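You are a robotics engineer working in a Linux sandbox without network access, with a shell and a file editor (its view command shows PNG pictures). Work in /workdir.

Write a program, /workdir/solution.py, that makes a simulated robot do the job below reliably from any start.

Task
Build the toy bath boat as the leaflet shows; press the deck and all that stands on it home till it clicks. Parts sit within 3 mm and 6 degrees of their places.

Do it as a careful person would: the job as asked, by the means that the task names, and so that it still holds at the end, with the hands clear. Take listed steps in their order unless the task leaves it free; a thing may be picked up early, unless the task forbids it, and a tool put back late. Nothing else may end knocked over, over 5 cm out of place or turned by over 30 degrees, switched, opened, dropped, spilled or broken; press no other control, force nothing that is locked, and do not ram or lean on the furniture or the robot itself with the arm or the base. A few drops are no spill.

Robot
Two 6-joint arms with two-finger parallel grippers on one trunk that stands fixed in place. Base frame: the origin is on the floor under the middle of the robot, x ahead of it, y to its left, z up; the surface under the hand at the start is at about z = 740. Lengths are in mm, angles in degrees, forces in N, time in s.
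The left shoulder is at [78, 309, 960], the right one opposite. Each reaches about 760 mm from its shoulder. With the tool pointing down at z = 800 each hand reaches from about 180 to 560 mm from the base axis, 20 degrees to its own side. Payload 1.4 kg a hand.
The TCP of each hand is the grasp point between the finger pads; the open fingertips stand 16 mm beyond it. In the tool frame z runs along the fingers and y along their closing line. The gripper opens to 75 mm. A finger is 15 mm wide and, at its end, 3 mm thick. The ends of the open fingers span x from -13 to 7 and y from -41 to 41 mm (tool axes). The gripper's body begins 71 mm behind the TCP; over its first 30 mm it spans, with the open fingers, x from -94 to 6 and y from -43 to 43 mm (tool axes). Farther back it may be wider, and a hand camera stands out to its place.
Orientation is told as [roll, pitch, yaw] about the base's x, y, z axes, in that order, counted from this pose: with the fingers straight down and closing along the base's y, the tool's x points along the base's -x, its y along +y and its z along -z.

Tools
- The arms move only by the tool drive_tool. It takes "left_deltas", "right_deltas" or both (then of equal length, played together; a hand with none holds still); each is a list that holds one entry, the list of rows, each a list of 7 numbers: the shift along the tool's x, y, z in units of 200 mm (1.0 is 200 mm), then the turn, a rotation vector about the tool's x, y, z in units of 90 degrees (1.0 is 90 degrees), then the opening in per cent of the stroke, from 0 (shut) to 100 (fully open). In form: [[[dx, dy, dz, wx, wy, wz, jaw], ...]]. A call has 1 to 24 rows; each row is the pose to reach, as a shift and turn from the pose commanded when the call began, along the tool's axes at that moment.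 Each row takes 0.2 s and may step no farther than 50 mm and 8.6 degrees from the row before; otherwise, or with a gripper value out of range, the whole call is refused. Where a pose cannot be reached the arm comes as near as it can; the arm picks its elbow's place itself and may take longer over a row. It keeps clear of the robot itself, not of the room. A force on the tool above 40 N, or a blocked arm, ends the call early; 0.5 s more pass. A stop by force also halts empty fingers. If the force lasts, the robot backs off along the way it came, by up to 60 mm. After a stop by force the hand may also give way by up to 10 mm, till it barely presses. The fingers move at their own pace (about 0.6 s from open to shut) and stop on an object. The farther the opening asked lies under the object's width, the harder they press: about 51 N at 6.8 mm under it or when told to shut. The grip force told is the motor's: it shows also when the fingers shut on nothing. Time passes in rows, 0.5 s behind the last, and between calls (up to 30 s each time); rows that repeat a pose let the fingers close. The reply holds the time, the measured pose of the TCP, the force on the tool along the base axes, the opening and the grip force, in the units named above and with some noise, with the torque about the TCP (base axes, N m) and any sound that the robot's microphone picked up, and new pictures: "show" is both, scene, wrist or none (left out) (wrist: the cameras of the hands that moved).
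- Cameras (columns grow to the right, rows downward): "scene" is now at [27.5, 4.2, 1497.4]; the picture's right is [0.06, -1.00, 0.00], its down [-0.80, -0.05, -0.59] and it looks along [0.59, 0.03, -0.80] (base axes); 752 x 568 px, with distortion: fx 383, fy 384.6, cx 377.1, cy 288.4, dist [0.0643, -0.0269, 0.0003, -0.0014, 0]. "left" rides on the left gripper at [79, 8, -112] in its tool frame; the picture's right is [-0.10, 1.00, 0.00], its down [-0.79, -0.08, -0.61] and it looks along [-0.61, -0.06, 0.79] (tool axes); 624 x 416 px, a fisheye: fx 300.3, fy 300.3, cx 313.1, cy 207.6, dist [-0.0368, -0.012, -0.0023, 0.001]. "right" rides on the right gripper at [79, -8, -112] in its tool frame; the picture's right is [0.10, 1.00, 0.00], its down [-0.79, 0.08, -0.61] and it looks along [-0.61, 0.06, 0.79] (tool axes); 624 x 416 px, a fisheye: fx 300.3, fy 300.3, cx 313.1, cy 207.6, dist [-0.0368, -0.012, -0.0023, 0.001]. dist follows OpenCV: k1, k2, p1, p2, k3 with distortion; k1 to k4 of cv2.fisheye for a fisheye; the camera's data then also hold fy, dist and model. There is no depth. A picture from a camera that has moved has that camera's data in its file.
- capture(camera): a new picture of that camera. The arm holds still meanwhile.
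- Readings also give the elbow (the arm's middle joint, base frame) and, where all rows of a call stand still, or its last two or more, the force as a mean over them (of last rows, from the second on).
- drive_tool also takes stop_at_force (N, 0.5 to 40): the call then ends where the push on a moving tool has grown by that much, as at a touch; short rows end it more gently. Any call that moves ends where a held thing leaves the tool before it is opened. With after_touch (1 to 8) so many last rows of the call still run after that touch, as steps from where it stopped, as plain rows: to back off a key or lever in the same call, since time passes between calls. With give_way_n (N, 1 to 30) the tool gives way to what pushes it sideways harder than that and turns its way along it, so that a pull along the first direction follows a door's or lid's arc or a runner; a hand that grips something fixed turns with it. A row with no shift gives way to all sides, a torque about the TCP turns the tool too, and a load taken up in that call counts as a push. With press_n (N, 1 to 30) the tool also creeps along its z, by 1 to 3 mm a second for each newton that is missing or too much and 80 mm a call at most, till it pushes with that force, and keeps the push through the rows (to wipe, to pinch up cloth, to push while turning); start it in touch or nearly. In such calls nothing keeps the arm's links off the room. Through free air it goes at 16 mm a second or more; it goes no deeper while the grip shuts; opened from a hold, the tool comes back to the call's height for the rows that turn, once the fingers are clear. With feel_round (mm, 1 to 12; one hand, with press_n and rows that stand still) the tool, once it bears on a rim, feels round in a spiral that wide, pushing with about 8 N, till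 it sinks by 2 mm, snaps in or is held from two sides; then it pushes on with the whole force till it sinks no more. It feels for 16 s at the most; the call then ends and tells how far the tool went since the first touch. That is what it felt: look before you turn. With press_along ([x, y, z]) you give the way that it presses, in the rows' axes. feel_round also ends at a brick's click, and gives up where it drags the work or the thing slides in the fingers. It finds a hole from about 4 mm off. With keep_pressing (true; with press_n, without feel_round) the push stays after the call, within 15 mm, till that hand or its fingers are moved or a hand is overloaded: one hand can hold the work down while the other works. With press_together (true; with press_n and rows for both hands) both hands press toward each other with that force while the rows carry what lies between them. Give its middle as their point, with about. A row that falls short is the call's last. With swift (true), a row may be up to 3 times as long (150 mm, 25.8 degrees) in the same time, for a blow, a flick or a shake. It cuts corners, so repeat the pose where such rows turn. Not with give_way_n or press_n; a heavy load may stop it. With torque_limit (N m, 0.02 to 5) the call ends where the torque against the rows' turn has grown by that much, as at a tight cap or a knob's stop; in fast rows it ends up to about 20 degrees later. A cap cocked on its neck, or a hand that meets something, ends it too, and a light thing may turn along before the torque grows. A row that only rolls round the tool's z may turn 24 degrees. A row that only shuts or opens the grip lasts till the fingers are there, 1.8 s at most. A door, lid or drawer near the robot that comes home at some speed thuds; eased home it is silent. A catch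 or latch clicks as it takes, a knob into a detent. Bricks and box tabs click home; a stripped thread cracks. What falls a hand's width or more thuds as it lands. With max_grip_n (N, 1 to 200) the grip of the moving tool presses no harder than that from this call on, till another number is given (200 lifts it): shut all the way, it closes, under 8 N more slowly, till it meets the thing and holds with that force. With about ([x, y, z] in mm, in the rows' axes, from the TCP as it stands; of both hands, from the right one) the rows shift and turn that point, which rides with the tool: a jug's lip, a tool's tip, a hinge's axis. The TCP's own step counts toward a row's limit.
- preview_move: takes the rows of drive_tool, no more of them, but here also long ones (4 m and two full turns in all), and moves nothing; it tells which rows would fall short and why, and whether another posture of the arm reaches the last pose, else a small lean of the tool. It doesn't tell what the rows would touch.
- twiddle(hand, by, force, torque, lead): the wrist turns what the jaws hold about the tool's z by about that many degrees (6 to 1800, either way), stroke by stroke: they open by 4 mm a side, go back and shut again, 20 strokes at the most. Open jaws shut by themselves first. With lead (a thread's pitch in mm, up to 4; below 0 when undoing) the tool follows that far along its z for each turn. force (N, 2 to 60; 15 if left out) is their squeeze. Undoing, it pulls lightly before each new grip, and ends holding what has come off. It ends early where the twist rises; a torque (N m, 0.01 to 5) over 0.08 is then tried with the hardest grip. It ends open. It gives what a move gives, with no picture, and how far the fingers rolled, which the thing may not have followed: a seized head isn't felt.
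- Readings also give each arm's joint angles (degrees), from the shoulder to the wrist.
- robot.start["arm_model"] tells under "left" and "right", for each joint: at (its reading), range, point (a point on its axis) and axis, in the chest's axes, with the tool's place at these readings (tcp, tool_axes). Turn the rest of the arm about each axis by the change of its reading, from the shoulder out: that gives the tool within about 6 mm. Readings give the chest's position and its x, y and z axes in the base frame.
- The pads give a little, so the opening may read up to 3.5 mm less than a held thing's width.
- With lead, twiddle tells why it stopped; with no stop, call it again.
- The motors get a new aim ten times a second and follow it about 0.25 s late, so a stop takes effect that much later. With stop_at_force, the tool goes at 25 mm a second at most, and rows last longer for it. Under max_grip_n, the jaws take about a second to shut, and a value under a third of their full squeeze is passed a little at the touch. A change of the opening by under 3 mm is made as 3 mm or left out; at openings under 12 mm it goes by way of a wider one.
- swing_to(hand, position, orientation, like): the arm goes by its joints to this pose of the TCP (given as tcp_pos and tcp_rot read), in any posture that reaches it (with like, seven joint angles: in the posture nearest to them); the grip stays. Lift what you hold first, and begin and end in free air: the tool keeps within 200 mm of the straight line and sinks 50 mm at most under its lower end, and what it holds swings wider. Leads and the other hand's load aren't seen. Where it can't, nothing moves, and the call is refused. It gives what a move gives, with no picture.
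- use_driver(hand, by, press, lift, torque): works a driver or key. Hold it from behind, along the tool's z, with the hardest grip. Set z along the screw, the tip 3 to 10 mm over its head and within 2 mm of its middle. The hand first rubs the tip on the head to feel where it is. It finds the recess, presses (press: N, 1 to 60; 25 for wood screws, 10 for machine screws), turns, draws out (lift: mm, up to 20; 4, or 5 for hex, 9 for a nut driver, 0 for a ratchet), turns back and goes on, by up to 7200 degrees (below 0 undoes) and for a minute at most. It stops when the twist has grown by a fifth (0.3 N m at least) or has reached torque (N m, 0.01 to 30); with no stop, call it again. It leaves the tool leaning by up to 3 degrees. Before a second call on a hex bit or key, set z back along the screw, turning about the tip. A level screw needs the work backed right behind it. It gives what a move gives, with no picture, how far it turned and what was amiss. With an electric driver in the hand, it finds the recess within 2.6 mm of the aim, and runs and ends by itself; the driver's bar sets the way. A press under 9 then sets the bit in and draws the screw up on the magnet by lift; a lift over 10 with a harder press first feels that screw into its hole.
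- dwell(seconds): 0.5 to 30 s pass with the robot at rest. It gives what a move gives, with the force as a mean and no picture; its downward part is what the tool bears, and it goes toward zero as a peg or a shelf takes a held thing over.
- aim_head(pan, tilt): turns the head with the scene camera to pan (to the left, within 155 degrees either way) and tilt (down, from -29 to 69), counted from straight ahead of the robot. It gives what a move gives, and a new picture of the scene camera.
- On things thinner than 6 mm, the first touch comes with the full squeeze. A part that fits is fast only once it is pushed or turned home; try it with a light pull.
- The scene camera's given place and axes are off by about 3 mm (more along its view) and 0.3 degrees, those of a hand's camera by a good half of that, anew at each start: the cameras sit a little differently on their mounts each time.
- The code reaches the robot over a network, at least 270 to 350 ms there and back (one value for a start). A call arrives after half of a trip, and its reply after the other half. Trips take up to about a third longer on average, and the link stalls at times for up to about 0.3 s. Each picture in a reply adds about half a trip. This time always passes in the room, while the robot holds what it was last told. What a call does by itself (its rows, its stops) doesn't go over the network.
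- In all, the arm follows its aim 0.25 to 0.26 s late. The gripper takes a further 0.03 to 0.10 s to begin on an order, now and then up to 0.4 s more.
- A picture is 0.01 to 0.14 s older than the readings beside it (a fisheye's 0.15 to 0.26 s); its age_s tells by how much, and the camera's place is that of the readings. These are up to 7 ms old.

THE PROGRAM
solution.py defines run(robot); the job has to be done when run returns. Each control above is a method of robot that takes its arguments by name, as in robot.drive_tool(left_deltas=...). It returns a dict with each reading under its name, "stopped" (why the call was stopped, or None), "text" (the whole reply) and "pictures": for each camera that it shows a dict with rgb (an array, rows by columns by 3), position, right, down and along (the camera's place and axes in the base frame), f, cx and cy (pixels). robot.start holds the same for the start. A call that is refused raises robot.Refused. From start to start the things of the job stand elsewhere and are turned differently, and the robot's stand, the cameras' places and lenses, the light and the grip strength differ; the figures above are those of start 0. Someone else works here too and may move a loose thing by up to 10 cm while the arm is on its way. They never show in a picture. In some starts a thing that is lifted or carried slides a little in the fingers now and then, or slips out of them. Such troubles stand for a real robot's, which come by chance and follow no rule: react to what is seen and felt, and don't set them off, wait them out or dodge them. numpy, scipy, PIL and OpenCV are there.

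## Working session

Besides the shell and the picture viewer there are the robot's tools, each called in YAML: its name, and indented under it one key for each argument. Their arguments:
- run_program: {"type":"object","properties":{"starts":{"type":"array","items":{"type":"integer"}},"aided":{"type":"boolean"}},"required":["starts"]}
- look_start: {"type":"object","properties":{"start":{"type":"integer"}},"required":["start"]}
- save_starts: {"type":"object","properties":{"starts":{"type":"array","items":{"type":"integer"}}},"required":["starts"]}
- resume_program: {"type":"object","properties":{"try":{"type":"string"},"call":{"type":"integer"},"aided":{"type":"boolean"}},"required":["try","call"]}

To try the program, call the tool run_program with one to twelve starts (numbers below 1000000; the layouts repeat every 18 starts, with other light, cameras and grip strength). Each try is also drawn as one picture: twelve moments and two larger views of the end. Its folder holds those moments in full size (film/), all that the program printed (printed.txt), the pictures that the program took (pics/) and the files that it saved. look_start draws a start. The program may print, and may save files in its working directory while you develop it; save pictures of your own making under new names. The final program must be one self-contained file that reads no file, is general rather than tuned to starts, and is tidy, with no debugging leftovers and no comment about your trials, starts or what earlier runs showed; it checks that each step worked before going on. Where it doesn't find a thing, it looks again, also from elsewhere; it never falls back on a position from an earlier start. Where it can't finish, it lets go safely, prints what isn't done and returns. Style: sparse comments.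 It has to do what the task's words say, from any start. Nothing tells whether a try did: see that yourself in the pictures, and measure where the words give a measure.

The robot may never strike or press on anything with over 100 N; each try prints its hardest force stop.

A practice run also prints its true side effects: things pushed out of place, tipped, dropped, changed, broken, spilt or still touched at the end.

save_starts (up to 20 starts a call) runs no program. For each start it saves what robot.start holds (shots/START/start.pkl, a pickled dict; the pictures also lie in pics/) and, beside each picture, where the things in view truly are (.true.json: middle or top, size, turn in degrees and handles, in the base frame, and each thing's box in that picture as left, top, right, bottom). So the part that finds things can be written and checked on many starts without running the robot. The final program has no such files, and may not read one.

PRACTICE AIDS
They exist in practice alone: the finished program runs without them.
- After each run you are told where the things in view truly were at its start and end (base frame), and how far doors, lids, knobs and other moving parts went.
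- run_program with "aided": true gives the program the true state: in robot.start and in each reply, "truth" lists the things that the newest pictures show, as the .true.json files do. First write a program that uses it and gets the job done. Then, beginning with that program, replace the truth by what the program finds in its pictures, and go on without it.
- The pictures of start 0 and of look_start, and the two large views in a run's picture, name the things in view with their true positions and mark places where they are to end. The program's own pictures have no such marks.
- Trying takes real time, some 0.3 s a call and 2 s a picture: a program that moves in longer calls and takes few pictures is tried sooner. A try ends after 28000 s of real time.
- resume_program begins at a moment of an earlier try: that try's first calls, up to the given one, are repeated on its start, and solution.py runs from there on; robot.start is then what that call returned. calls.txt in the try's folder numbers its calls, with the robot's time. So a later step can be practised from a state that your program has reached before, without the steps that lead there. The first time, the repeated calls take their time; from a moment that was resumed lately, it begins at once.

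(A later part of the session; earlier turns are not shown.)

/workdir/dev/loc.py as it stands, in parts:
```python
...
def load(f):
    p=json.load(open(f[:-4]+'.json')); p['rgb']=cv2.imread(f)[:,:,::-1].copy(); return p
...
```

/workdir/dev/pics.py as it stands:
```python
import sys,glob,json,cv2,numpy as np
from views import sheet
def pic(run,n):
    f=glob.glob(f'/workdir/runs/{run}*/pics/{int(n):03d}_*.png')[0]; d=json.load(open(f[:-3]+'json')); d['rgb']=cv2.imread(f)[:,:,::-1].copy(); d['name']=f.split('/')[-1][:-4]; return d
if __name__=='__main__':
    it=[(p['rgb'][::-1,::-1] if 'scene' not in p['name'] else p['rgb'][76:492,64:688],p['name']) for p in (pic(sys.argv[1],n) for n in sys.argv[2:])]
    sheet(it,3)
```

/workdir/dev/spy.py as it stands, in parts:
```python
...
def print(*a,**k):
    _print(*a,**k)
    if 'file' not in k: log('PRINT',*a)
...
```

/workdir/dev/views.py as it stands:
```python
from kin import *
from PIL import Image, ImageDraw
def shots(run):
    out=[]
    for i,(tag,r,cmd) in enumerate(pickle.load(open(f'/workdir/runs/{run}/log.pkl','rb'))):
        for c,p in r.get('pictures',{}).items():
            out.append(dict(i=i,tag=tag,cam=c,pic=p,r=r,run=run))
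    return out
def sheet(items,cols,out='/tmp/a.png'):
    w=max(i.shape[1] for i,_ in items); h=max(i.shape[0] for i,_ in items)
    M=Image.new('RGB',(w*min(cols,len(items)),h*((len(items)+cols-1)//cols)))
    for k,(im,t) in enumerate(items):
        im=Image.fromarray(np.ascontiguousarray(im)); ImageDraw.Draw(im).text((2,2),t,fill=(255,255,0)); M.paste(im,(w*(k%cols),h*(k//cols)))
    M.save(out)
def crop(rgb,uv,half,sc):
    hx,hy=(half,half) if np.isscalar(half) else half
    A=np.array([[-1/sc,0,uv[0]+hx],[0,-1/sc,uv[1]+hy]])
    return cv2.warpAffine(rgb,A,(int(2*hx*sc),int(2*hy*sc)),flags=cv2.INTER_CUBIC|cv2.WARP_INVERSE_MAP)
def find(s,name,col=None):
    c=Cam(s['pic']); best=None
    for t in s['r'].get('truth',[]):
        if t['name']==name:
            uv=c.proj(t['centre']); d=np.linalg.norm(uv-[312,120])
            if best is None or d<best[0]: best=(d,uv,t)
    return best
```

```bash
cd /workdir; ls runs/027_start221/pics | grep png | tr '\n' ' ' | cut -c1-3000; echo; for s in 214 222 216; do echo == $s; grep -n swing runs/027_start$s/calls.txt; tail -1 runs/027_start$s/calls.txt; done
```

```text
000_left.png 000_right.png 000_scene.png 001_left.png 002_right.png 003_scene.png 007_scene.png 008_left.png 012_left.png 013_right.png 018_right.png 021_scene.png 025_right.png 029_scene.png 033_right.png 036_right.png 039_right.png 051_right.png 055_right.png 068_right.png 071_right.png 077_left.png 080_left.png 087_left.png 091_left.png 1009_right.png 1012_scene.png 1014_right.png 1016_right.png 1019_right.png 1025_right.png 1029_right.png 1033_right.png 104_left.png 1050_right.png 1053_scene.png 1055_right.png 1057_right.png 1060_right.png 1072_right.png 1075_right.png 107_left.png 1086_right.png 1088_right.png 1090_right.png 1094_right.png 1100_right.png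 1105_right.png 1109_right.png 1131_right.png 1134_scene.png 1136_right.png 1138_right.png 113_right.png 1141_right.png 1146_right.png 1149_right.png 1160_right.png 1162_right.png 1164_right.png 1166_right.png 117_right.png 1182_right.png 1186_right.png 1198_right.png 1202_right.png 1204_right.png 1206_right.png 1212_right.png 1216_right.png 1220_right.png 123_right.png 1244_right.png 127_right.png 140_right.png 142_right.png 146_scene.png 149_right.png 151_right.png 155_right.png 161_right.png 165_right.png 180_right.png 194_right.png 198_scene.png 201_right.png 207_left.png 213_right.png 216_right.png 223_right.png 228_right.png 233_right.png 253_right.png 256_scene.png 258_left.png 260_left.png 264_left.png 272_left.png 276_left.png 281_left.png 298_left.png 319_left.png 322_scene.png 324_right.png 326_right.png 329_right.png 334_right.png 338_right.png 341_right.png 345_right.png 352_right.png 371_right.png 374_scene.png 376_left.png 378_left.png 381_left.png 388_left.png 394_left.png 399_left.png 411_left.png 415_scene.png 417_left.png 419_left.png 423_left.png 431_left.png 434_left.png 445_left.png 447_left.png 449_left.png 453_left.png 461_left.png 466_left.png 471_left.png 491_left.png 495_scene.png 497_left.png 499_left.png 503_left.png 513_left.png 517_left.png 524_left.png 546_left.png 549_scene.png 551_left.png 553_left.png 557_left.png 563_left.png 567_left.png 573_left.png 593_left.png 596_scene.png 598_right.png 600_right.png 604_right.png 610_right.png 614_right.png 620_right.png 636_right.png 640_right.png 665_right.png 669_scene.png 671_right.png 673_right.png 676_scene.png 678_right.png 680_right.png 683_right.png 690_right.png 694_right.png 705_right.png 708_right.png 710_right.png 713_right.png 721_right.png 725_right.png 737_right.png 739_right.png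 741_right.png 745_right.png 750_right.png 754_right.png 759_right.png 778_right.png 781_scene.png 783_right.png 786_right.png 790_right.png 798_right.png 801_right.png 812_right.png 814_right.png 816_right.png 819_right.png 826_right.png 831_right.png 836_right.png 860_right.png 863_scene.png 865_right.png 867_right.png 870_right.png 876_right.png 880_right.png 892_right.png 894_right.png 896_right.png 898_right.png 903_right.png 908_right.png 919_right.png 922_right.png 924_right.png 927_right.png 932_right.png 937_right.png 

== 214
402:402 695.7 s swing_to
1352 2172.8 s drive_tool
== 222
388:388 612.2 s swing_to
1219 1880.7 s drive_tool
== 216
1177 1885.3 s drive_tool
```

```bash
cd /workdir; wc -l src/*.py; cat src/*job*.py
```

```text
   159 src/a_geometry.py
   216 src/b_shapes.py
   308 src/c_vision.py
   150 src/d_arm.py
   155 src/e_parts.py
   207 src/f_find.py
   237 src/g_rig.py
   239 src/h_plan.py
   122 src/i_scout.py
   299 src/j_job.py
  2092 total


# ---------------------------------------------------------------- the job

SITES = [(328, y) for y in (0, 50, -50, 100, -100, 150, -150, 200, -200)]
BERTH = np.array([(x, y) for x in range(-115, 116, 10) for y in range(-45, 46, 15)], float)
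# How freely a fitted part lies in its place.
PLAY = collections.defaultdict(lambda: spread(0.25, 0.25, 0.3, 0.3, 0.3, 0.5), {
    "ballast": spread(0.7, 0.7, 0.3, 0.3, 0.3, 2), "axle": spread(0.8, 1.5, 0.3, 0.3, 8, 1.5), "ring": spread(0.6, 0.6, 0.3, 0.5, 0.5, 1),
    "mast": spread(0.25, 0.25, 0.3, 0.5, 0.5, 0.5), "pennant": spread(0.25, 0.25, 0.3, 0.5, 0.5, 4)})
OFFSETS = ((0, 0), (0, 0), (0, 1.2), (0, -1.2), (1.2, 0), (-1.2, 0))
# The heights over their places at which the paddle wheels pass the hull's rim, and the deck passes between them.
NARROWS = {"axle": 38.0, "deck": 16.0}
# By how many mm the arm seems lower than it is for each newton that it presses with.
GIVE = 0.15


class Job:
    def __init__(self, robot):
        self.rig = Rig(robot)
        self.planner = Planner(self.rig)
        self.scout = Scout(self.rig, self.planner)
        self.fitted, self.site, self.shaken = {}, None, False

    def seat(self, name):
        return self.fitted[STEPS[name].on].T @ pose(STEPS[name].place)

    def berth(self):
        """The strip of table that the boat and the fingers beside it need."""
        return apply(self.rig.hull.T if self.fitted else self.site, np.c_[BERTH, np.zeros(len(BERTH))])[:, :2]

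    def prepare(self):
        """Finds the parts and, from how each hand's camera sees them, the errors of the arms."""
        rig = self.rig
        for arm in rig.arms:
            rig.calibrate_mount(arm)
        rig.note(rig.robot.aim_head(pan=0, tilt=56))
        self.scout.overview()
        for arm in rig.arms:
            rig.look(arm)
            rig.travel(arm, pose((330, 250 * arm.side, 930), TOOL_DOWN))
            rig.look(arm)

    def sight(self, arm, part):
        """Checks that a part is where expected; each alarm about it lowers what it takes to believe so."""
        view = self.rig.look(arm)
        if self.rig.belied(part, SEEN / (1 + part.alarms / 3)):
            part.alarms += 1
            raise Setback(f"the {part.kind} is not where it was")
        return view

    def approach(self, arm, T, tolerance, **how):
        if self.rig.settle(arm, T, tolerance, **how) > 9 or self.rig.leaning:
            raise Setback(f"something is in the {arm.name} hand's way")

    def pick(self, part, move):
        rig, arm, g = self.rig, move.arm, move.grasp
        grazing = g.pad in CORNERS

        def tool(height):
            return shifted(part.T @ g.T, UP * height)

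        arm.jaw = max(move.opening, 50)
        rig.travel(arm, tool(HOVER))
        part.frame.loosen(on_table(1.0, 1.5))
        self.sight(arm, part)
        arm.jaw = move.opening
        rig.glide(arm, tool(18))
        self.approach(arm, tool(18), 1.5, tries=2)
        part.frame.loosen(on_table(0.7, 1.0))
        view = self.sight(arm, part)
        if part.kind == "wheelhouse" and part.upright:
            self.scout.check_window(view, part)
        part.fumbled.append(tool(0))
        rig.glide(arm, tool(4 if grazing else 1.5), 6)
        self.approach(arm, tool(3 if grazing else 0), 0.8, height=0.8)
        if grazing:
            rig.lower(arm, tool(-1.5))
        before = part.T
        rig.set_jaws(arm, 0.0, GENTLE if grazing else FIRM)
        if not -5 < arm.width - g.hold.width < 2:
            rig.set_jaws(arm, move.opening)
            raise Setback(f"the jaws missed the {part.kind}")
        part.fumbled.clear()
        inside, round_hold = inv(g.T), g.hold.axis is None
        A, play = lever(inside[:3, 3] - g.pad), spread(2, 0.3, 2, 0.7, 2.5, 0.7)
        play[3:, 3:] += np.outer(inside[:3, 2], inside[:3, 2]) * np.radians(8 * round_hold) ** 2
        part.frame.reset(inside, A @ play @ A.T, arm.hand)
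        part.state, part.grasp, part.origin, arm.load = "held", g, apply(before, part.shape.middle), part
        rig.belief.tie(part.frame, before, spread(2.5, 2.5, 0.3, 0.6, 0.6, 3 if round_hold else 6))
        rig.match(rig.view(arm))
        rig.lift(arm)

    def put(self, part, move, wary=True):
        rig, arm = self.rig, move.arm

        def tool(height):
            return shifted(move.goal, UP * height) @ inv(part.frame.T)

        rig.travel(arm, tool(25))
        rig.look(arm)
        rig.glide(arm, tool(4), 6)
        rig.settle(arm, tool(2.5), 1.5, part.shape.radius, tries=4)
        rig.lower(arm, tool(-2))
        if wary and (arm.hand.T - tool(0))[2, 3] > 5:
            raise Setback(f"something is in the way under the {part.kind}")
        rig.set_jaws(arm, move.release)
        arm.load = None
        part.lay(resting(part.shape, part.shape.toppled(part.T[:3, :3]), part.middle), 1.5, 3)
        rig.lift(arm)
        rig.look(arm)

    def carry(self, part, move):
        self.pick(part, move)
        self.put(part, move)

    def drag(self, part, arm, T, stroke):
        rig, touch = self.rig, inv(part.T) @ T
        arm.jaw = OPEN
        rig.travel(arm, shifted(T, UP * HOVER))
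        self.sight(arm, part)
        rig.glide(arm, shifted(part.T @ touch, UP * 8), 6)
        rig.settle(arm, shifted(part.T @ touch, UP * 5), 1.5, 60, tries=4)
        rig.lower(arm, shifted(part.T @ touch, -UP * 3))
        start, lead = arm.hand.T, np.r_[0, 0, arm.aim[2, 3] - arm.reading[2, 3] - 3]
        rig.drive(arm, [shifted(arm.as_read(step), lead) for step in [start] + between(start, shifted(start, stroke), 3, 5)])
        rig.lift(arm)
        part.state = "lost"
        self.scout.overview()
        if part.state == "lost":
            raise Setback(f"the {part.kind} is out of sight")

    def stage(self, part, seat):
        """Brings a part a step nearer to standing upright within easy reach."""
        planner, berth = self.planner, self.berth()
        part.tried.append(part.T)
        move = planner.staging(part, seat, berth)
        if move:
            return self.carry(part, move)
        inward = min(((arm.foot - part.middle)[:2] for arm in self.rig.arms), key=np.linalg.norm)
        pull = np.linalg.norm(inward) > 480 and planner.pull(part)
        if pull:
            return self.drag(part, *pull)
        lane = part.middle[:2] + np.linspace((0, 0), unit(inward) * max(0, np.linalg.norm(inward) - 480), 20)
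        gaps = {other: distance_from(lane, other) - part.shape.radius for other in planner.others(part)
                if other.state == "loose" and other not in (self.rig.board, *self.fitted.values())}
        for other in sorted((other for other in gaps if gaps[other] < 100), key=gaps.get)[:3]:
            self.scout.inspect(other)
            move = planner.staging(other, seat, np.r_[berth, part.middle[:2] + BERTH, lane])
            if move:
                return self.carry(other, move)
        raise Setback(f"there is no way to take the {part.kind}")

    def moor(self):
        """Sets the hull down where both arms can work on it, bow toward the robot."""
        rig = self.rig
        self.scout.inspect(self.scout.find("ballast")[0])
        hull = self.scout.find("hull")[0]
        for site in SITES:
            self.site = pose((*site, TABLE), rot("z", 180))
            if rig.board.state == "lost" or distance_from(self.berth(), rig.board) > 45:
                break
        for part in self.planner.others(hull):
            for _ in range(3):
                if part is not rig.board and part.state == "loose" and distance_from(self.berth(), part) < 20:
                    self.scout.inspect(part)
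                    self.stage(part, self.site @ pose((0, 0, 60)))
        for _ in range(8):
            self.scout.inspect(hull)
            if hull.upright and np.linalg.norm(apply(hull.T - self.site, hull.shape.extremes), axis=1).max() < 15:
                self.fitted["hull"] = hull
                return
            move = self.planner.transfer(hull, self.site[None], np.zeros(1))
            if move and hull.origin is None:
                move = cheaper(move, self.planner.staging(hull, self.site, self.berth()[:0]))
            if move:
                self.carry(hull, move)
            else:
                self.stage(hull, self.site)
        raise Setback("the hull does not get to its place")

    def push_home(self, arm, step, height):
        """Presses harder and harder; tells whether the part went home."""
        rig, snaps, pops = self.rig, self.rig.snaps, self.rig.pops
        rig.lower(arm, shifted(arm.hand.T, -UP * (height() + 1.5)))
        for force in (6, 12, 18, 24, 30, 35, 39) if step.clicks else (4, 8):
            above = height() + GIVE * abs(arm.force[2])
            if rig.snaps > snaps or above > (step.entry + 4 if force <= 12 else max(4.0, step.entry - 2.5)):
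                break
            try:
                rig.press(arm, force)
            except Setback:
                break
        down = height() + GIVE * abs(arm.force[2]) < 2.5
        rig.press(arm, 1.0)
        return rig.snaps - snaps > rig.pops - pops if step.clicks else down

    def fit(self, name, part, move):
        rig, arm, step = self.rig, move.arm, STEPS[name]
        alike = inv(self.seat(name)) @ move.goal

        def tool(height, x=0.0, y=0.0):
            return self.seat(name) @ pose((x, y, height)) @ alike @ inv(part.frame.T)

        def height():
            return (inv(self.seat(name)) @ part.T)[2, 3]

        # The deck hides the hull from the hand that carries it, except from the side.
        asides, top = (55, -55) if name == "deck" else (0,), NARROWS.get(name, step.entry)
        rig.travel(arm, tool(top + 24, 0, asides[0]))
        for x, y in OFFSETS:
            rig.hull.frame.loosen(on_table(1.0, 0.7))
            for aside in asides:
                rig.glide(arm, tool(top + 24, 0, aside))
                self.sight(arm, rig.hull)
            rig.glide(arm, tool(top + 20))
            rig.glide(arm, tool(top + 5), 6)
            rig.settle(arm, tool(top + 4), 1.0, tries=3)
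            self.sight(arm, part)
            if name in NARROWS:
                wheels = self.fitted["axle"].frame.T[1, 3] if name == "deck" else 0.0
                rig.settle(arm, tool(top + 2.5, 0, wheels + y), 0.7, 45)
                rig.lower(arm, tool(step.entry + 3.5, 0, wheels / 2 + y))
                self.sight(arm, part)
            if height() < step.entry + 6 or name not in NARROWS:
                rig.settle(arm, tool(step.entry + 2.5, x, y), 0.5, max(25, part.shape.radius / 2), 1.0, 10)
                if self.push_home(arm, step, height):
                    break
            rig.glide(arm, shifted(arm.hand.T, UP * (top + 24 - height())), 6)
        else:
            raise Setback(f"the {name} does not go home")
        rig.set_jaws(arm, move.release)
        arm.load = None
        part.frame.reset(pose(step.place), PLAY[part.kind], self.fitted[step.on].frame)
        part.state, self.fitted[name] = "fitted", part
        rig.hull.frame.loosen(on_table(1.5, 1.0))
        rig.lift(arm)
        rig.look(arm)
        if self.scout.misses(part):
            self.fitted.pop(name).lose()
            raise Setback(f"the {name} has not stayed in its place")

    def add(self, name):
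        """Takes a step of the leaflet."""
        parts = self.scout.find(STEPS[name].kind)
        if self.rig.hull.state == "lost":
            self.scout.find("hull")
        part = min(parts, key=lambda part: np.linalg.norm(part.middle - self.rig.hull.middle))
        for _ in range(8):
            self.scout.inspect(part)
            move = part.upright and self.planner.fitting(part, self.seat(name))
            if move:
                self.pick(part, move)
                return self.fit(name, part, move)
            self.stage(part, self.seat(name))
        raise Setback(f"the {name} does not come to stand within reach")

    def free_hands(self):
        """Sets down what a hand still holds and takes both hands off the work."""
        rig = self.rig
        for arm in rig.arms:
            part = arm.load
            if part and arm.width < part.grasp.hold.width - 4.5:
                part.lose()
                arm.load = None
            if not arm.parked:
                rig.lift(arm, 25)
            if arm.load:
                R = part.shape.toppled(part.T[:3, :3])
                _, release, goal = self.planner.put_down(arm, part, part.grasp, *self.planner.places(part, R, self.berth()))
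                if not release:
                    release, goal = part.grasp.hold.width + 7, resting(part.shape, R, part.origin)
                self.put(part, Move(arm, part.grasp, release, release, goal), wary=False)
            rig.park(arm)

    def attempt(self, action, *arguments):
        """Tries a few times; after any trouble the hands are freed first."""
        for _ in range(6):
            try:
                if self.shaken:
                    self.free_hands()
                self.shaken = False
                action(*arguments)
                return True
            except Exception as trouble:
                print(f"{type(trouble).__name__}: {trouble}")
                self.shaken = True
        return False


def run(robot):
    job = Job(robot)
    if job.attempt(job.prepare) and job.attempt(job.moor):
        for name in STEPS:
            if not job.attempt(job.add, name):
                break
    job.attempt(job.free_hands)
    missing = [name for name in STEPS if name not in job.fitted]
    print("Not fitted: " + ", ".join(missing) if missing else "The boat is built.")
```

```bash
cd /workdir; python - <<'E'
import json,glob
for s,t in ((221,(270,345)),):
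    for f in sorted(glob.glob(f'runs/027_start{s}/pics/*.json'),key=lambda f:int(f.split('/')[-1].split('_')[0])):
        d=json.load(open(f))
        n=int(f.split('/')[-1].split('_')[0])
        if 135<n<235: print(n,f.split('_')[-1],{k:d[k] for k in d if k in('position','along','time_s','time')})
E
sed -n 120,150p runs/027_start221/calls.txt | tr '\n' ';'; cat src/g_rig.py
```

```text
140 right.json {'position': [247.8, -4.2, 917.3], 'along': [0.5757, 0.0517, -0.816]}
142 right.json {'position': [235.8, -108.7, 987.3], 'along': [0.4678, 0.6229, -0.6269]}
146 scene.json {'position': [25.1, 0.1, 1494.5], 'along': [0.5606, 0.001, -0.8281]}
149 right.json {'position': [401.0, -114.7, 920.4], 'along': [0.6545, 0.4357, -0.618]}
151 right.json {'position': [393.2, -33.1, 865.0], 'along': [0.8662, -0.0976, -0.49]}
155 right.json {'position': [391.3, -32.0, 846.9], 'along': [0.8631, -0.1095, -0.4931]}
161 right.json {'position': [392.3, -31.6, 828.5], 'along': [0.8651, -0.1136, -0.4886]}
165 right.json {'position': [341.6, -275.5, 850.4], 'along': [-0.2858, 0.8487, -0.445]}
180 right.json {'position': [247.6, -50.7, 853.0], 'along': [0.4494, -0.7569, -0.4745]}
194 right.json {'position': [243.8, -52.3, 856.3], 'along': [0.4505, -0.7639, -0.462]}
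198 scene.json {'position': [25.1, 0.1, 1494.5], 'along': [0.5606, 0.001, -0.8281]}
201 right.json {'position': [243.9, -202.1, 952.1], 'along': [0.4821, 0.3424, -0.8064]}
207 left.json {'position': [242.5, 2.5, 889.8], 'along': [0.3271, -0.8583, -0.3953]}
213 right.json {'position': [335.3, -234.7, 908.3], 'along': [-0.2302, 0.587, -0.7762]}
216 right.json {'position': [334.5, -234.4, 889.5], 'along': [-0.2316, 0.5856, -0.7769]}
223 right.json {'position': [333.8, -233.8, 871.4], 'along': [-0.2271, 0.5862, -0.7777]}
228 right.json {'position': [221.6, -4.6, 911.5], 'along': [0.5785, 0.0448, -0.8145]}
233 right.json {'position': [219.5, -2.6, 891.7], 'along': [0.5771, 0.0395, -0.8158]}
120 235.2 s drive_tool;121 236.2 s drive_tool;122 236.5 s capture;123 240.4 s drive_tool;124 240.7 s capture;125 242.4 s drive_tool;126 243.4 s drive_tool;127 243.7 s capture;128 245.6 s drive_tool;129 246.6 s drive_tool;130 247.6 s drive_tool;131 249.2 s drive_tool;132 250.6 s drive_tool;133 250.9 s capture;134 253.2 s drive_tool;135 258.7 s drive_tool;136 259.0 s capture;137 261.2 s drive_tool;138 262.2 s drive_tool;139 263.2 s drive_tool;140 264.2 s drive_tool;141 265.2 s drive_tool;142 266.2 s drive_tool;143 267.2 s drive_tool;144 268.2 s drive_tool;145 269.2 s drive_tool;146 270.3 s drive_tool;147 272.0 s drive_tool;148 277.9 s drive_tool;149 281.1 s drive_tool;150 281.4 s capture;

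# ---------------------------------------------------------------- moving and looking

LEAD = np.r_[9.0, 9.0, 12.0, np.radians([1.5, 1.5, 1.5])]
HOVER = 35.0


class Setback(Exception):
    """Something did not go as planned; the job takes stock and tries again."""


class Rig:
    def __init__(self, robot):
        self.robot, self.belief = robot, Belief()
        self.arms = [Arm(name, self.belief) for name in HANDS]
        self.head = Frame(np.eye(4), Frame(np.eye(4)), self.belief, self.belief.grow(spread(2, 2, 3.5, 0.3, 0.3, 0.3)))
        self.parts = [Part(kind, self.belief) for kind in ["hull"] + [step.kind for step in STEPS.values()] + ["board"]]
        self.hull, self.board = self.parts[0], self.parts[-1]
        self.snaps, self.pops, self.leaning = 0, 0, False
        self.note(robot.start)
        for arm in self.arms:
            arm.aim = arm.reading
            arm.mount.base = inv(arm.aim) @ camera_pose(robot.start["pictures"][arm.name])

    @property
    def known(self):
        return [part for part in self.parts if all(p.state != "lost" for p in self.parts if p.frame in part.frame.chain())]

    def carried(self, part):
        """A part and all that is fitted on it."""
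        return [other for other in self.parts if part.frame in other.frame.chain()]

    def belied(self, part, least=SEEN):
        """Whether the last picture should have shown a part, with what is fitted on it, and did not."""
        return sum((other.support - least) * other.edges for other in self.carried(part) if other.support is not None) < 0

    def note(self, reply):
        for arm in self.arms:
            arm.read(reading_pose(reply, arm.name))
            arm.width, arm.force = reply[arm.name + "_grip_width"], np.array(reply[arm.name + "_ft_force"])
        heard = "".join(line for line in reply.get("text", "").splitlines() if line.startswith("heard"))
        self.snaps, self.pops = self.snaps + heard.count("snap") + heard.count("click"), self.pops + heard.count("pop")
        self.leaning = "leant on" in reply.get("text", "")

    def drive(self, arm, aims, mm=40.0, degrees=7.0):
        """Plays commanded poses, in steps of at most that size, and slowly enough for the joints' offsets to keep up."""
        path, offsets = [arm.aim], [arm.offsets(arm.nearest(T)) for T in [arm.aim] + aims]
        for aim, change in zip(aims, np.abs(np.diff(offsets, axis=0)).max(1)):
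            path += between(path[-1], aim, mm, degrees, change / 0.65)
        for first in range(1, len(path), 24):
            steps = [inv(arm.aim) @ T for T in path[first:first + 24]]
            rows = [np.r_[T[:3, 3] / 200, np.degrees(rotvec(T[:3, :3])) / 90, arm.jaw / OPEN * 100].tolist() for T in steps]
            reply = self.robot.drive_tool(**{arm.name + "_deltas": [rows]}, max_grip_n=arm.squeeze, show="none")
            self.note(reply)
            arm.aim, arm.parked = path[first:first + 24][-1], False
            if reply["stopped"] or "out of reach" in reply["text"]:
                arm.aim, arm.adrift = arm.reading, True
                raise Setback(f"the {arm.name} arm stopped: {reply['stopped'] or 'out of reach'}")

    def set_jaws(self, arm, width, squeeze=None):
        arm.jaw, arm.squeeze = min(width, OPEN), squeeze or arm.squeeze
        for _ in range(4):
            before = arm.width
            self.drive(arm, [arm.aim] * 3)
            if abs(arm.width - before) < 0.4 or abs(arm.width - arm.jaw) < 1.5:
                break

    def glide(self, arm, T, mm=15.0):
        """A short straight move to a true pose."""
        self.drive(arm, [arm.as_read(step) for step in between(arm.hand.T, T, mm, 5)], mm + 10)

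    def lift(self, arm, height=HOVER):
        self.glide(arm, shifted(arm.hand.T, UP * height), 8)

    def settle(self, arm, T, tolerance=0.7, span=25.0, height=1.5, tries=8):
        """Corrects for the joints' friction until the tool, and what lies within span of it, is at T."""
        target = arm.as_read(T)
        for k in range(tries + 1):
            error = gap(target, arm.reading)
            miss = max(np.linalg.norm(error[:2]), abs(error[2]) * tolerance / height, np.linalg.norm(error[3:]) * span)
            if miss < tolerance * (1 + 0.08 * k) or k == tries or self.leaning:
                return miss
            lead = gap(arm.aim, target)
            lead = np.clip(lead + 0.6 * error, -LEAD, LEAD) if k or (np.abs(lead) < LEAD).all() else np.zeros(6)
            self.drive(arm, [arm.forward(arm.nearest(nudge(target, lead)))])

    def lower(self, arm, T):
        """Goes straight down toward T until it is there or something holds the tool up."""
        target, stalls = arm.as_read(T), 0
        for _ in range(30):
            error, height = gap(target, arm.reading), arm.reading[2, 3]
            if -error[2] < 0.3 or height - arm.aim[2, 3] > (9 if stalls >= 2 else 17) or self.leaning:
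                return
            step = np.r_[0.5 * error[:2], -min(2.0, 1.2 - error[2]), 0.3 * error[3:]]
            self.drive(arm, [arm.forward(arm.nearest(nudge(arm.aim, step)))])
            stalls = stalls + 1 if height - arm.reading[2, 3] < 0.25 * -step[2] else 0

    def press(self, arm, force):
        self.drive(arm, [arm.pushing(arm.reading, -UP * force)] * 2, 6, 2)

    def room(self, arm, T, limit, width=None, load=None, without=()):
        """The gap, up to the limit, between the arm with its hand at T and its load (shape, pose in the hand) and the parts."""
        movers = [(arm.shape(width), T)] + ([(load[0], T @ load[1])] if load else [])
        limit, forearm = min(limit, platform_gap(T) - 8), arm.forearm(T)
        for part in self.known:
            if part.state != "held" and part not in without:
                there = part.T
                limit = part.shape.distance(apply(inv(there), forearm), limit + LINK_RADIUS) - LINK_RADIUS
                for shape, place in movers:
                    limit = clearance(shape, place, part.shape, there, limit)
        return limit

    def raised(self, arm, T, height, load):
        points = arm.shape().extremes if load is None else np.r_[arm.shape().extremes, apply(load[1], load[0].extremes)]
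        for _ in range(2):
            T = arm.forward(arm.nearest(shifted(T, UP * max(0.0, TABLE + height - apply(T, points)[:, 2].min()))))
        return T

    def travel(self, arm, goal):
        """With the other arm aside, goes up, across by the joints and down, as low as the parts allow."""
        for other in self.arms:
            if other is not arm:
                self.park(other)
        self._travel(arm, goal)

    def _travel(self, arm, goal):
        load = (arm.load.shape, arm.load.frame.T) if arm.load else None
        routes, blind = [], len(self.known) < len(self.parts)
        for height in (45, 80, 125, 175, 210)[2 * blind:]:
            qa, qb = (arm.nearest(self.raised(arm, T, height, load)) for T in (arm.hand.T, goal))
            n = int(np.ceil(np.abs((qb - qa) * [1.6, 1.4, 1, 1, 1, 1]).max() / 6 + 1e-6))
            over = [self.raised(arm, arm.forward(qa + (qb - qa) * k / n), height, load) for k in range(n + 1)]
            up, down = between(arm.hand.T, over[0], 25, 5), between(over[-1], goal, 25, 5)
            room = min(min(self.room(arm, T, 18, load=load) for T in over), min(self.room(arm, T, 2, load=load) for T in up + down) + 16)
            routes.append((room, up + over[1:] + down))
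            if room >= 17.9:
                break
        self.drive(arm, [arm.as_read(T) for T in max(routes, key=lambda route: route[0])[1]], 48, 7.4)

    def park(self, arm):
        if not arm.parked:
            self._travel(arm, pose((200, 520 * arm.side, 985), rot("z", 58 * arm.side) @ TOOL_DOWN))
            if arm.adrift:
                # After a stop only an absolute move tells again which pose is commanded.
                turned = Rotation.from_matrix(arm.aim[:3, :3] @ TOOL_DOWN).as_euler("xyz", degrees=True)
                self.note(self.robot.swing_to(hand=arm.name, position=arm.aim[:3, 3].tolist(), orientation=turned.tolist()))
            arm.parked, arm.adrift = True, False

    def view(self, arm=None):
        """A new picture from an arm's camera, or from the head's."""
        camera = arm.name if arm else "scene"
        picture = self.robot.capture(camera=camera)["pictures"][camera]
        if arm:
            arm.read(camera_pose(picture) @ inv(arm.mount.base))
        else:
            self.head.parent.base = camera_pose(picture)
        return View(picture, arm.mount if arm else self.head, [Body(a.shape(camera=a is not arm), a.hand) for a in self.arms])

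    def calibrate_mount(self, arm):
        """Finds the camera's place on the hand from the outline of the open fingers."""
        view = self.view(arm)
        view.blockers = []
        fingers = Body(gripper(round(arm.width, 1), arm.side, body=False, camera=False), arm.hand)
        _, self.belief.P = self.belief.fit([(view, fingers)], reaches=(10, 6, 4, 2, 2))

    def match(self, view, parts=None):
        """Fits parts to a picture; each one's support then tells whether it was where expected (None: not in sight)."""
        belief, bodies, close = self.belief, self.known, view.lens.fisheye
        prior, eye = belief.x.copy(), view.frame.world()[:3, 3]
        for part in parts or bodies:
            part.support = None
        outlines = [Outline(view, part, bodies) for part in parts or bodies if not close or np.linalg.norm(part.middle - eye) < 600]
        outlines = [outline for outline in outlines if outline.trust.sum() >= 5]
        shifts = []
        for outline in outlines:
            reach = min(3 * belief.doubt(view, outline.body) + 3, 70)
            shift, score = outline.search(reach, 2.0 if reach > 12 else 1.0)
            if score > (0.4 if outline.trust.mean() > 0.7 else 0.2):
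                shifts.append((outline, shift))
        if shifts:
            belief.slide(shifts, prior)
        seen = [outline.body for outline in outlines]
        for reaches in ((5, 3) if close else (2.5, 2), (2,)):
            if seen:
                outlines, P = belief.fit([(view, part) for part in seen], bodies, reaches, prior)
                for outline in outlines:
                    outline.body.support, outline.body.edges = outline.support(), outline.trust.sum()
                seen = [part for part in seen if part.support > SEEN]
        if seen:
            belief.P = P
        else:
            belief.x = prior

    def allow_slide(self, view, part):
        """Lets a held part lie elsewhere in the fingers if the picture is then clearly better explained."""
        belief, before, supports = self.belief, part.frame.T, []
        A = lever(before[:3, 3] - part.grasp.pad)
        x, P, slide = belief.x, belief.P, A @ spread(1.5, 0.1, 3, 0.3, 5, 0.3) @ A.T
        for share in (0, 1):
            belief.x, belief.P = x.copy(), P.copy()
            part.frame.loosen(share * slide)
            self.match(view, [part])
            supports.append(part.support or 0.0)
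        belief.x, belief.P = x, P
        if supports[1] > supports[0] + 0.12:
            part.frame.loosen(slide)

    def follow_wheels(self, view, axle):
        """The axle spins freely in its notches; takes the turn of its paddles that suits the picture."""
        def support(T):
            axle.frame.base = T
            return Outline(view, axle, self.known).match(2).support()

        axle.frame.base = max([axle.frame.base @ pose(R=rot("y", a)) for a in range(-20, 25, 5)], key=support)
        axle.frame.loosen(spread(0.1, 0.5, 0, 0, 3, 0))
        self.match(view, [axle])

    def look(self, arm):
        """Takes in a picture of a hand's camera; if nothing in it is where expected, another one, trusting the arm less."""
        for again in (True, False):
            view = self.view(arm)
            if arm.load:
                self.allow_slide(view, arm.load)
            x, P = self.belief.x.copy(), self.belief.P.copy()
            self.match(view)
            supports = [part.support for part in self.known if part.support is not None and part.state != "held"]
            if not again or max(supports, default=1) > 0.5:
                break
            self.belief.x, self.belief.P = x, P
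            self.belief.fade(arm.rest, 1.0, spread(5, 5, 5, 1.2, 1.2, 1.2))
        for part in self.known:
            if part.kind == "axle" and part.state == "fitted" and part.support is not None and part.support < 0.6:
                self.follow_wheels(view, part)
            elif part.state == "loose":
                part.frame.loosen(on_table(0.15, 0.15))
        return view
```

```bash
cd /workdir/dev; python pics.py 027_start221 161 165 180 194 198 201 207 213 216
```

```text
(no output)
```

View /tmp/a.png

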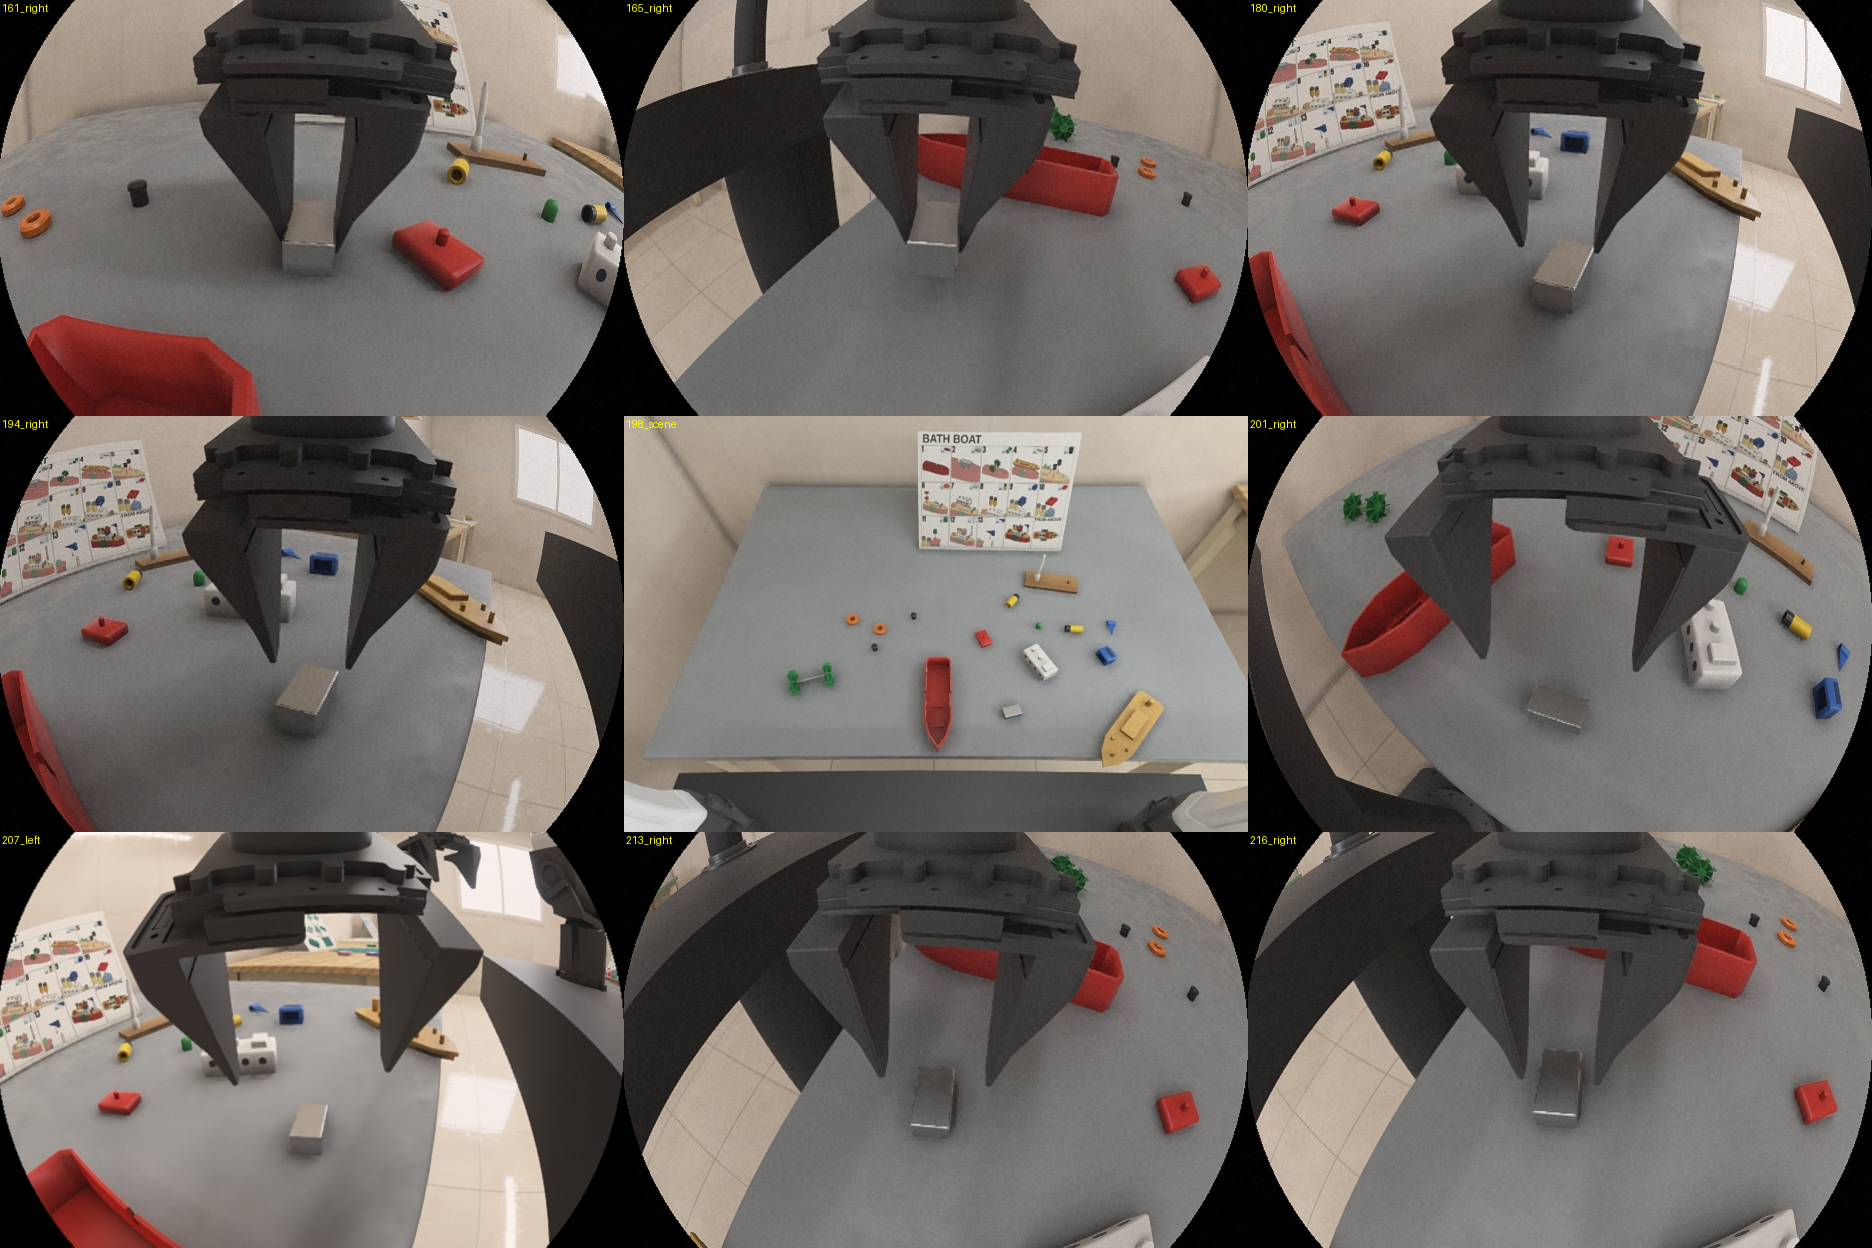

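```bash
cd /workdir; cat > dev/calls.py <<'E'
import sys,glob
run,a,b=sys.argv[1],int(sys.argv[2]),int(sys.argv[3])
d=glob.glob(f'/workdir/runs/{run}*')[0]
pics=sorted({(int(f.split('/')[-1].split('_')[0]),f.split('_')[-1][:-4]) for f in glob.glob(d+'/pics/*.png')})
pics=[p for p in pics if p[0]>0]
k=0;last=0;out=[]
for line in open(d+'/calls.txt'):
    w=line.split()
    if len(w)<4 or not w[0].isdigit(): continue
    n,t,name=int(w[0]),float(w[1]),w[3]
    tag=''
    if name in('capture','aim_head'):
        tag=f'[{pics[k][0]} {pics[k][1]}]';k+=1
    if a<=n<=b: out.append(f'{n}:{tag or name[:5]}{t-last:.1f}')
    last=t
print(' '.join(out))
E
python dev/calls.py 027_start221 130 176; echo; python dev/calls.py 027_start214 290 420; echo; python dev/calls.py 027_start222 280 400
```

```text
130:drive1.0 131:drive1.6 132:drive1.4 133:[161 right]0.3 134:drive2.3 135:drive5.5 136:[165 right]0.3 137:drive2.2 138:drive1.0 139:drive1.0 140:drive1.0 141:drive1.0 142:drive1.0 143:drive1.0 144:drive1.0 145:drive1.0 146:drive1.1 147:drive1.7 148:drive5.9 149:drive3.2 150:[180 right]0.3 151:drive2.2 152:drive1.0 153:drive1.0 154:drive1.0 155:drive1.0 156:drive1.0 157:drive1.0 158:drive1.0 159:drive1.1 160:drive1.0 161:drive1.4 162:drive1.8 163:[194 right]0.3 164:drive6.2 165:drive1.6 166:swing1.1 167:[198 scene]0.3 168:drive6.4 169:drive1.2 170:[201 right]0.3 171:drive6.9 172:drive1.2 173:drive5.7 174:drive2.8 175:[207 left]0.3 176:drive7.0

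290:drive1.0 291:drive1.1 292:drive1.1 293:drive1.1 294:drive1.1 295:drive1.1 296:drive1.1 297:drive1.1 298:drive1.0 299:drive1.1 300:drive1.1 301:drive1.1 302:[343 left]0.3 303:drive1.8 304:drive1.1 305:drive1.0 306:drive1.1 307:drive1.1 308:drive1.1 309:drive1.0 310:drive1.1 311:drive1.1 312:drive1.0 313:drive1.1 314:drive1.3 315:drive1.1 316:drive1.1 317:drive1.0 318:drive1.4 319:drive1.4 320:drive1.9 321:drive1.5 322:drive1.9 323:[365 left]0.4 324:drive6.6 325:drive2.5 326:[369 scene]0.3 327:drive4.1 328:[371 right]0.4 329:drive3.0 330:[373 right]0.3 331:drive1.7 332:drive1.1 333:[376 right]0.4 334:drive1.8 335:drive1.1 336:drive1.1 337:drive1.6 338:drive1.5 339:[382 right]0.5 340:drive2.3 341:drive4.7 342:drive1.1 343:[386 right]0.4 344:drive3.3 345:[388 right]0.3 346:drive2.5 347:drive1.3 348:drive1.0 349:[393 right]0.4 350:drive1.8 351:drive1.0 352:drive1.2 353:drive1.1 354:drive1.1 355:drive1.1 356:drive1.1 357:[401 right]0.4 358:drive1.7 359:drive1.1 360:drive1.1 361:drive1.1 362:drive1.1 363:drive1.1 364:drive1.1 365:drive1.0 366:drive1.1 367:drive1.2 368:drive1.0 369:drive1.2 370:drive1.1 371:drive1.1 372:drive1.3 373:drive1.6 374:drive1.9 375:drive1.9 376:drive1.8 377:drive1.7 378:drive1.8 379:drive1.3 380:drive2.3 381:drive1.7 382:[427 right]0.4 383:drive2.4 384:drive2.6 385:[430 right]0.3 386:drive2.2 387:drive1.1 388:drive1.1 389:drive1.1 390:drive1.1 391:drive1.1 392:drive1.0 393:drive1.1 394:drive1.1 395:drive1.0 396:drive1.1 397:drive1.7 398:drive1.9 399:[444 right]0.4 400:drive6.4 401:drive1.0 402:swing1.1 403:[449 scene]0.4 404:drive7.2 405:drive1.3 406:[452 right]0.3 407:drive3.2 408:[454 right]0.4 409:drive1.8 410:drive1.1 411:[457 right]0.4 412:drive2.0 413:drive1.1 414:drive1.1 415:drive1.7 416:drive1.5 417:[463 right]0.3 418:drive2.4 419:drive2.3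 420:drive1.1

280:drive1.1 281:[320 right]0.3 282:drive5.1 283:[322 right]0.3 284:drive1.6 285:drive1.1 286:[325 right]0.3 287:drive1.9 288:drive1.0 289:drive1.0 290:drive1.0 291:drive1.6 292:drive1.4 293:[333 right]0.3 294:drive2.3 295:drive5.0 296:[336 right]0.3 297:drive2.1 298:drive1.1 299:drive1.0 300:drive1.0 301:drive1.0 302:drive1.0 303:drive1.1 304:drive1.0 305:drive1.0 306:drive1.0 307:drive1.0 308:drive1.6 309:drive1.9 310:[350 right]0.3 311:drive4.7 312:[353 right]0.3 313:drive4.3 314:[355 right]0.3 315:drive1.6 316:[357 right]0.3 317:drive1.9 318:drive1.0 319:drive1.0 320:drive1.6 321:drive1.4 322:[363 right]0.4 323:drive2.2 324:drive4.9 325:drive1.0 326:[367 right]0.4 327:drive3.1 328:[369 right]0.3 329:drive2.2 330:drive1.2 331:drive1.0 332:drive1.0 333:[375 right]0.4 334:drive1.6 335:drive1.0 336:drive1.0 337:drive1.0 338:drive1.0 339:drive1.1 340:[382 right]0.3 341:drive1.6 342:drive1.0 343:drive1.0 344:drive1.1 345:drive1.0 346:drive1.0 347:drive1.0 348:drive1.0 349:drive1.1 350:drive1.0 351:drive1.0 352:drive1.0 353:drive1.0 354:drive1.4 355:drive1.7 356:drive1.8 357:drive1.6 358:drive1.6 359:drive1.6 360:drive1.8 361:drive1.2 362:drive2.2 363:drive1.7 364:[407 right]0.4 365:drive2.4 366:drive2.9 367:[410 right]0.3 368:drive2.2 369:drive1.0 370:drive1.0 371:drive1.0 372:drive1.0 373:drive1.0 374:drive1.1 375:drive1.0 376:drive1.0 377:drive1.0 378:drive1.1 379:drive1.0 380:drive1.0 381:drive1.0 382:drive1.0 383:drive1.6 384:drive2.1 385:[429 right]0.3 386:drive6.4 387:drive1.4 388:swing1.0 389:[433 scene]0.3 390:drive7.5 391:drive1.4 392:[436 right]0.3 393:drive2.9 394:[438 right]0.4 395:drive1.7 396:drive1.0 397:[441 right]0.3 398:drive2.2 399:drive1.0 400:drive1.0
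```

```bash
cd /workdir/dev; python pics.py 027_start214 388 393 401 427 430 444 449 452 457
```

```text
(no output)
```

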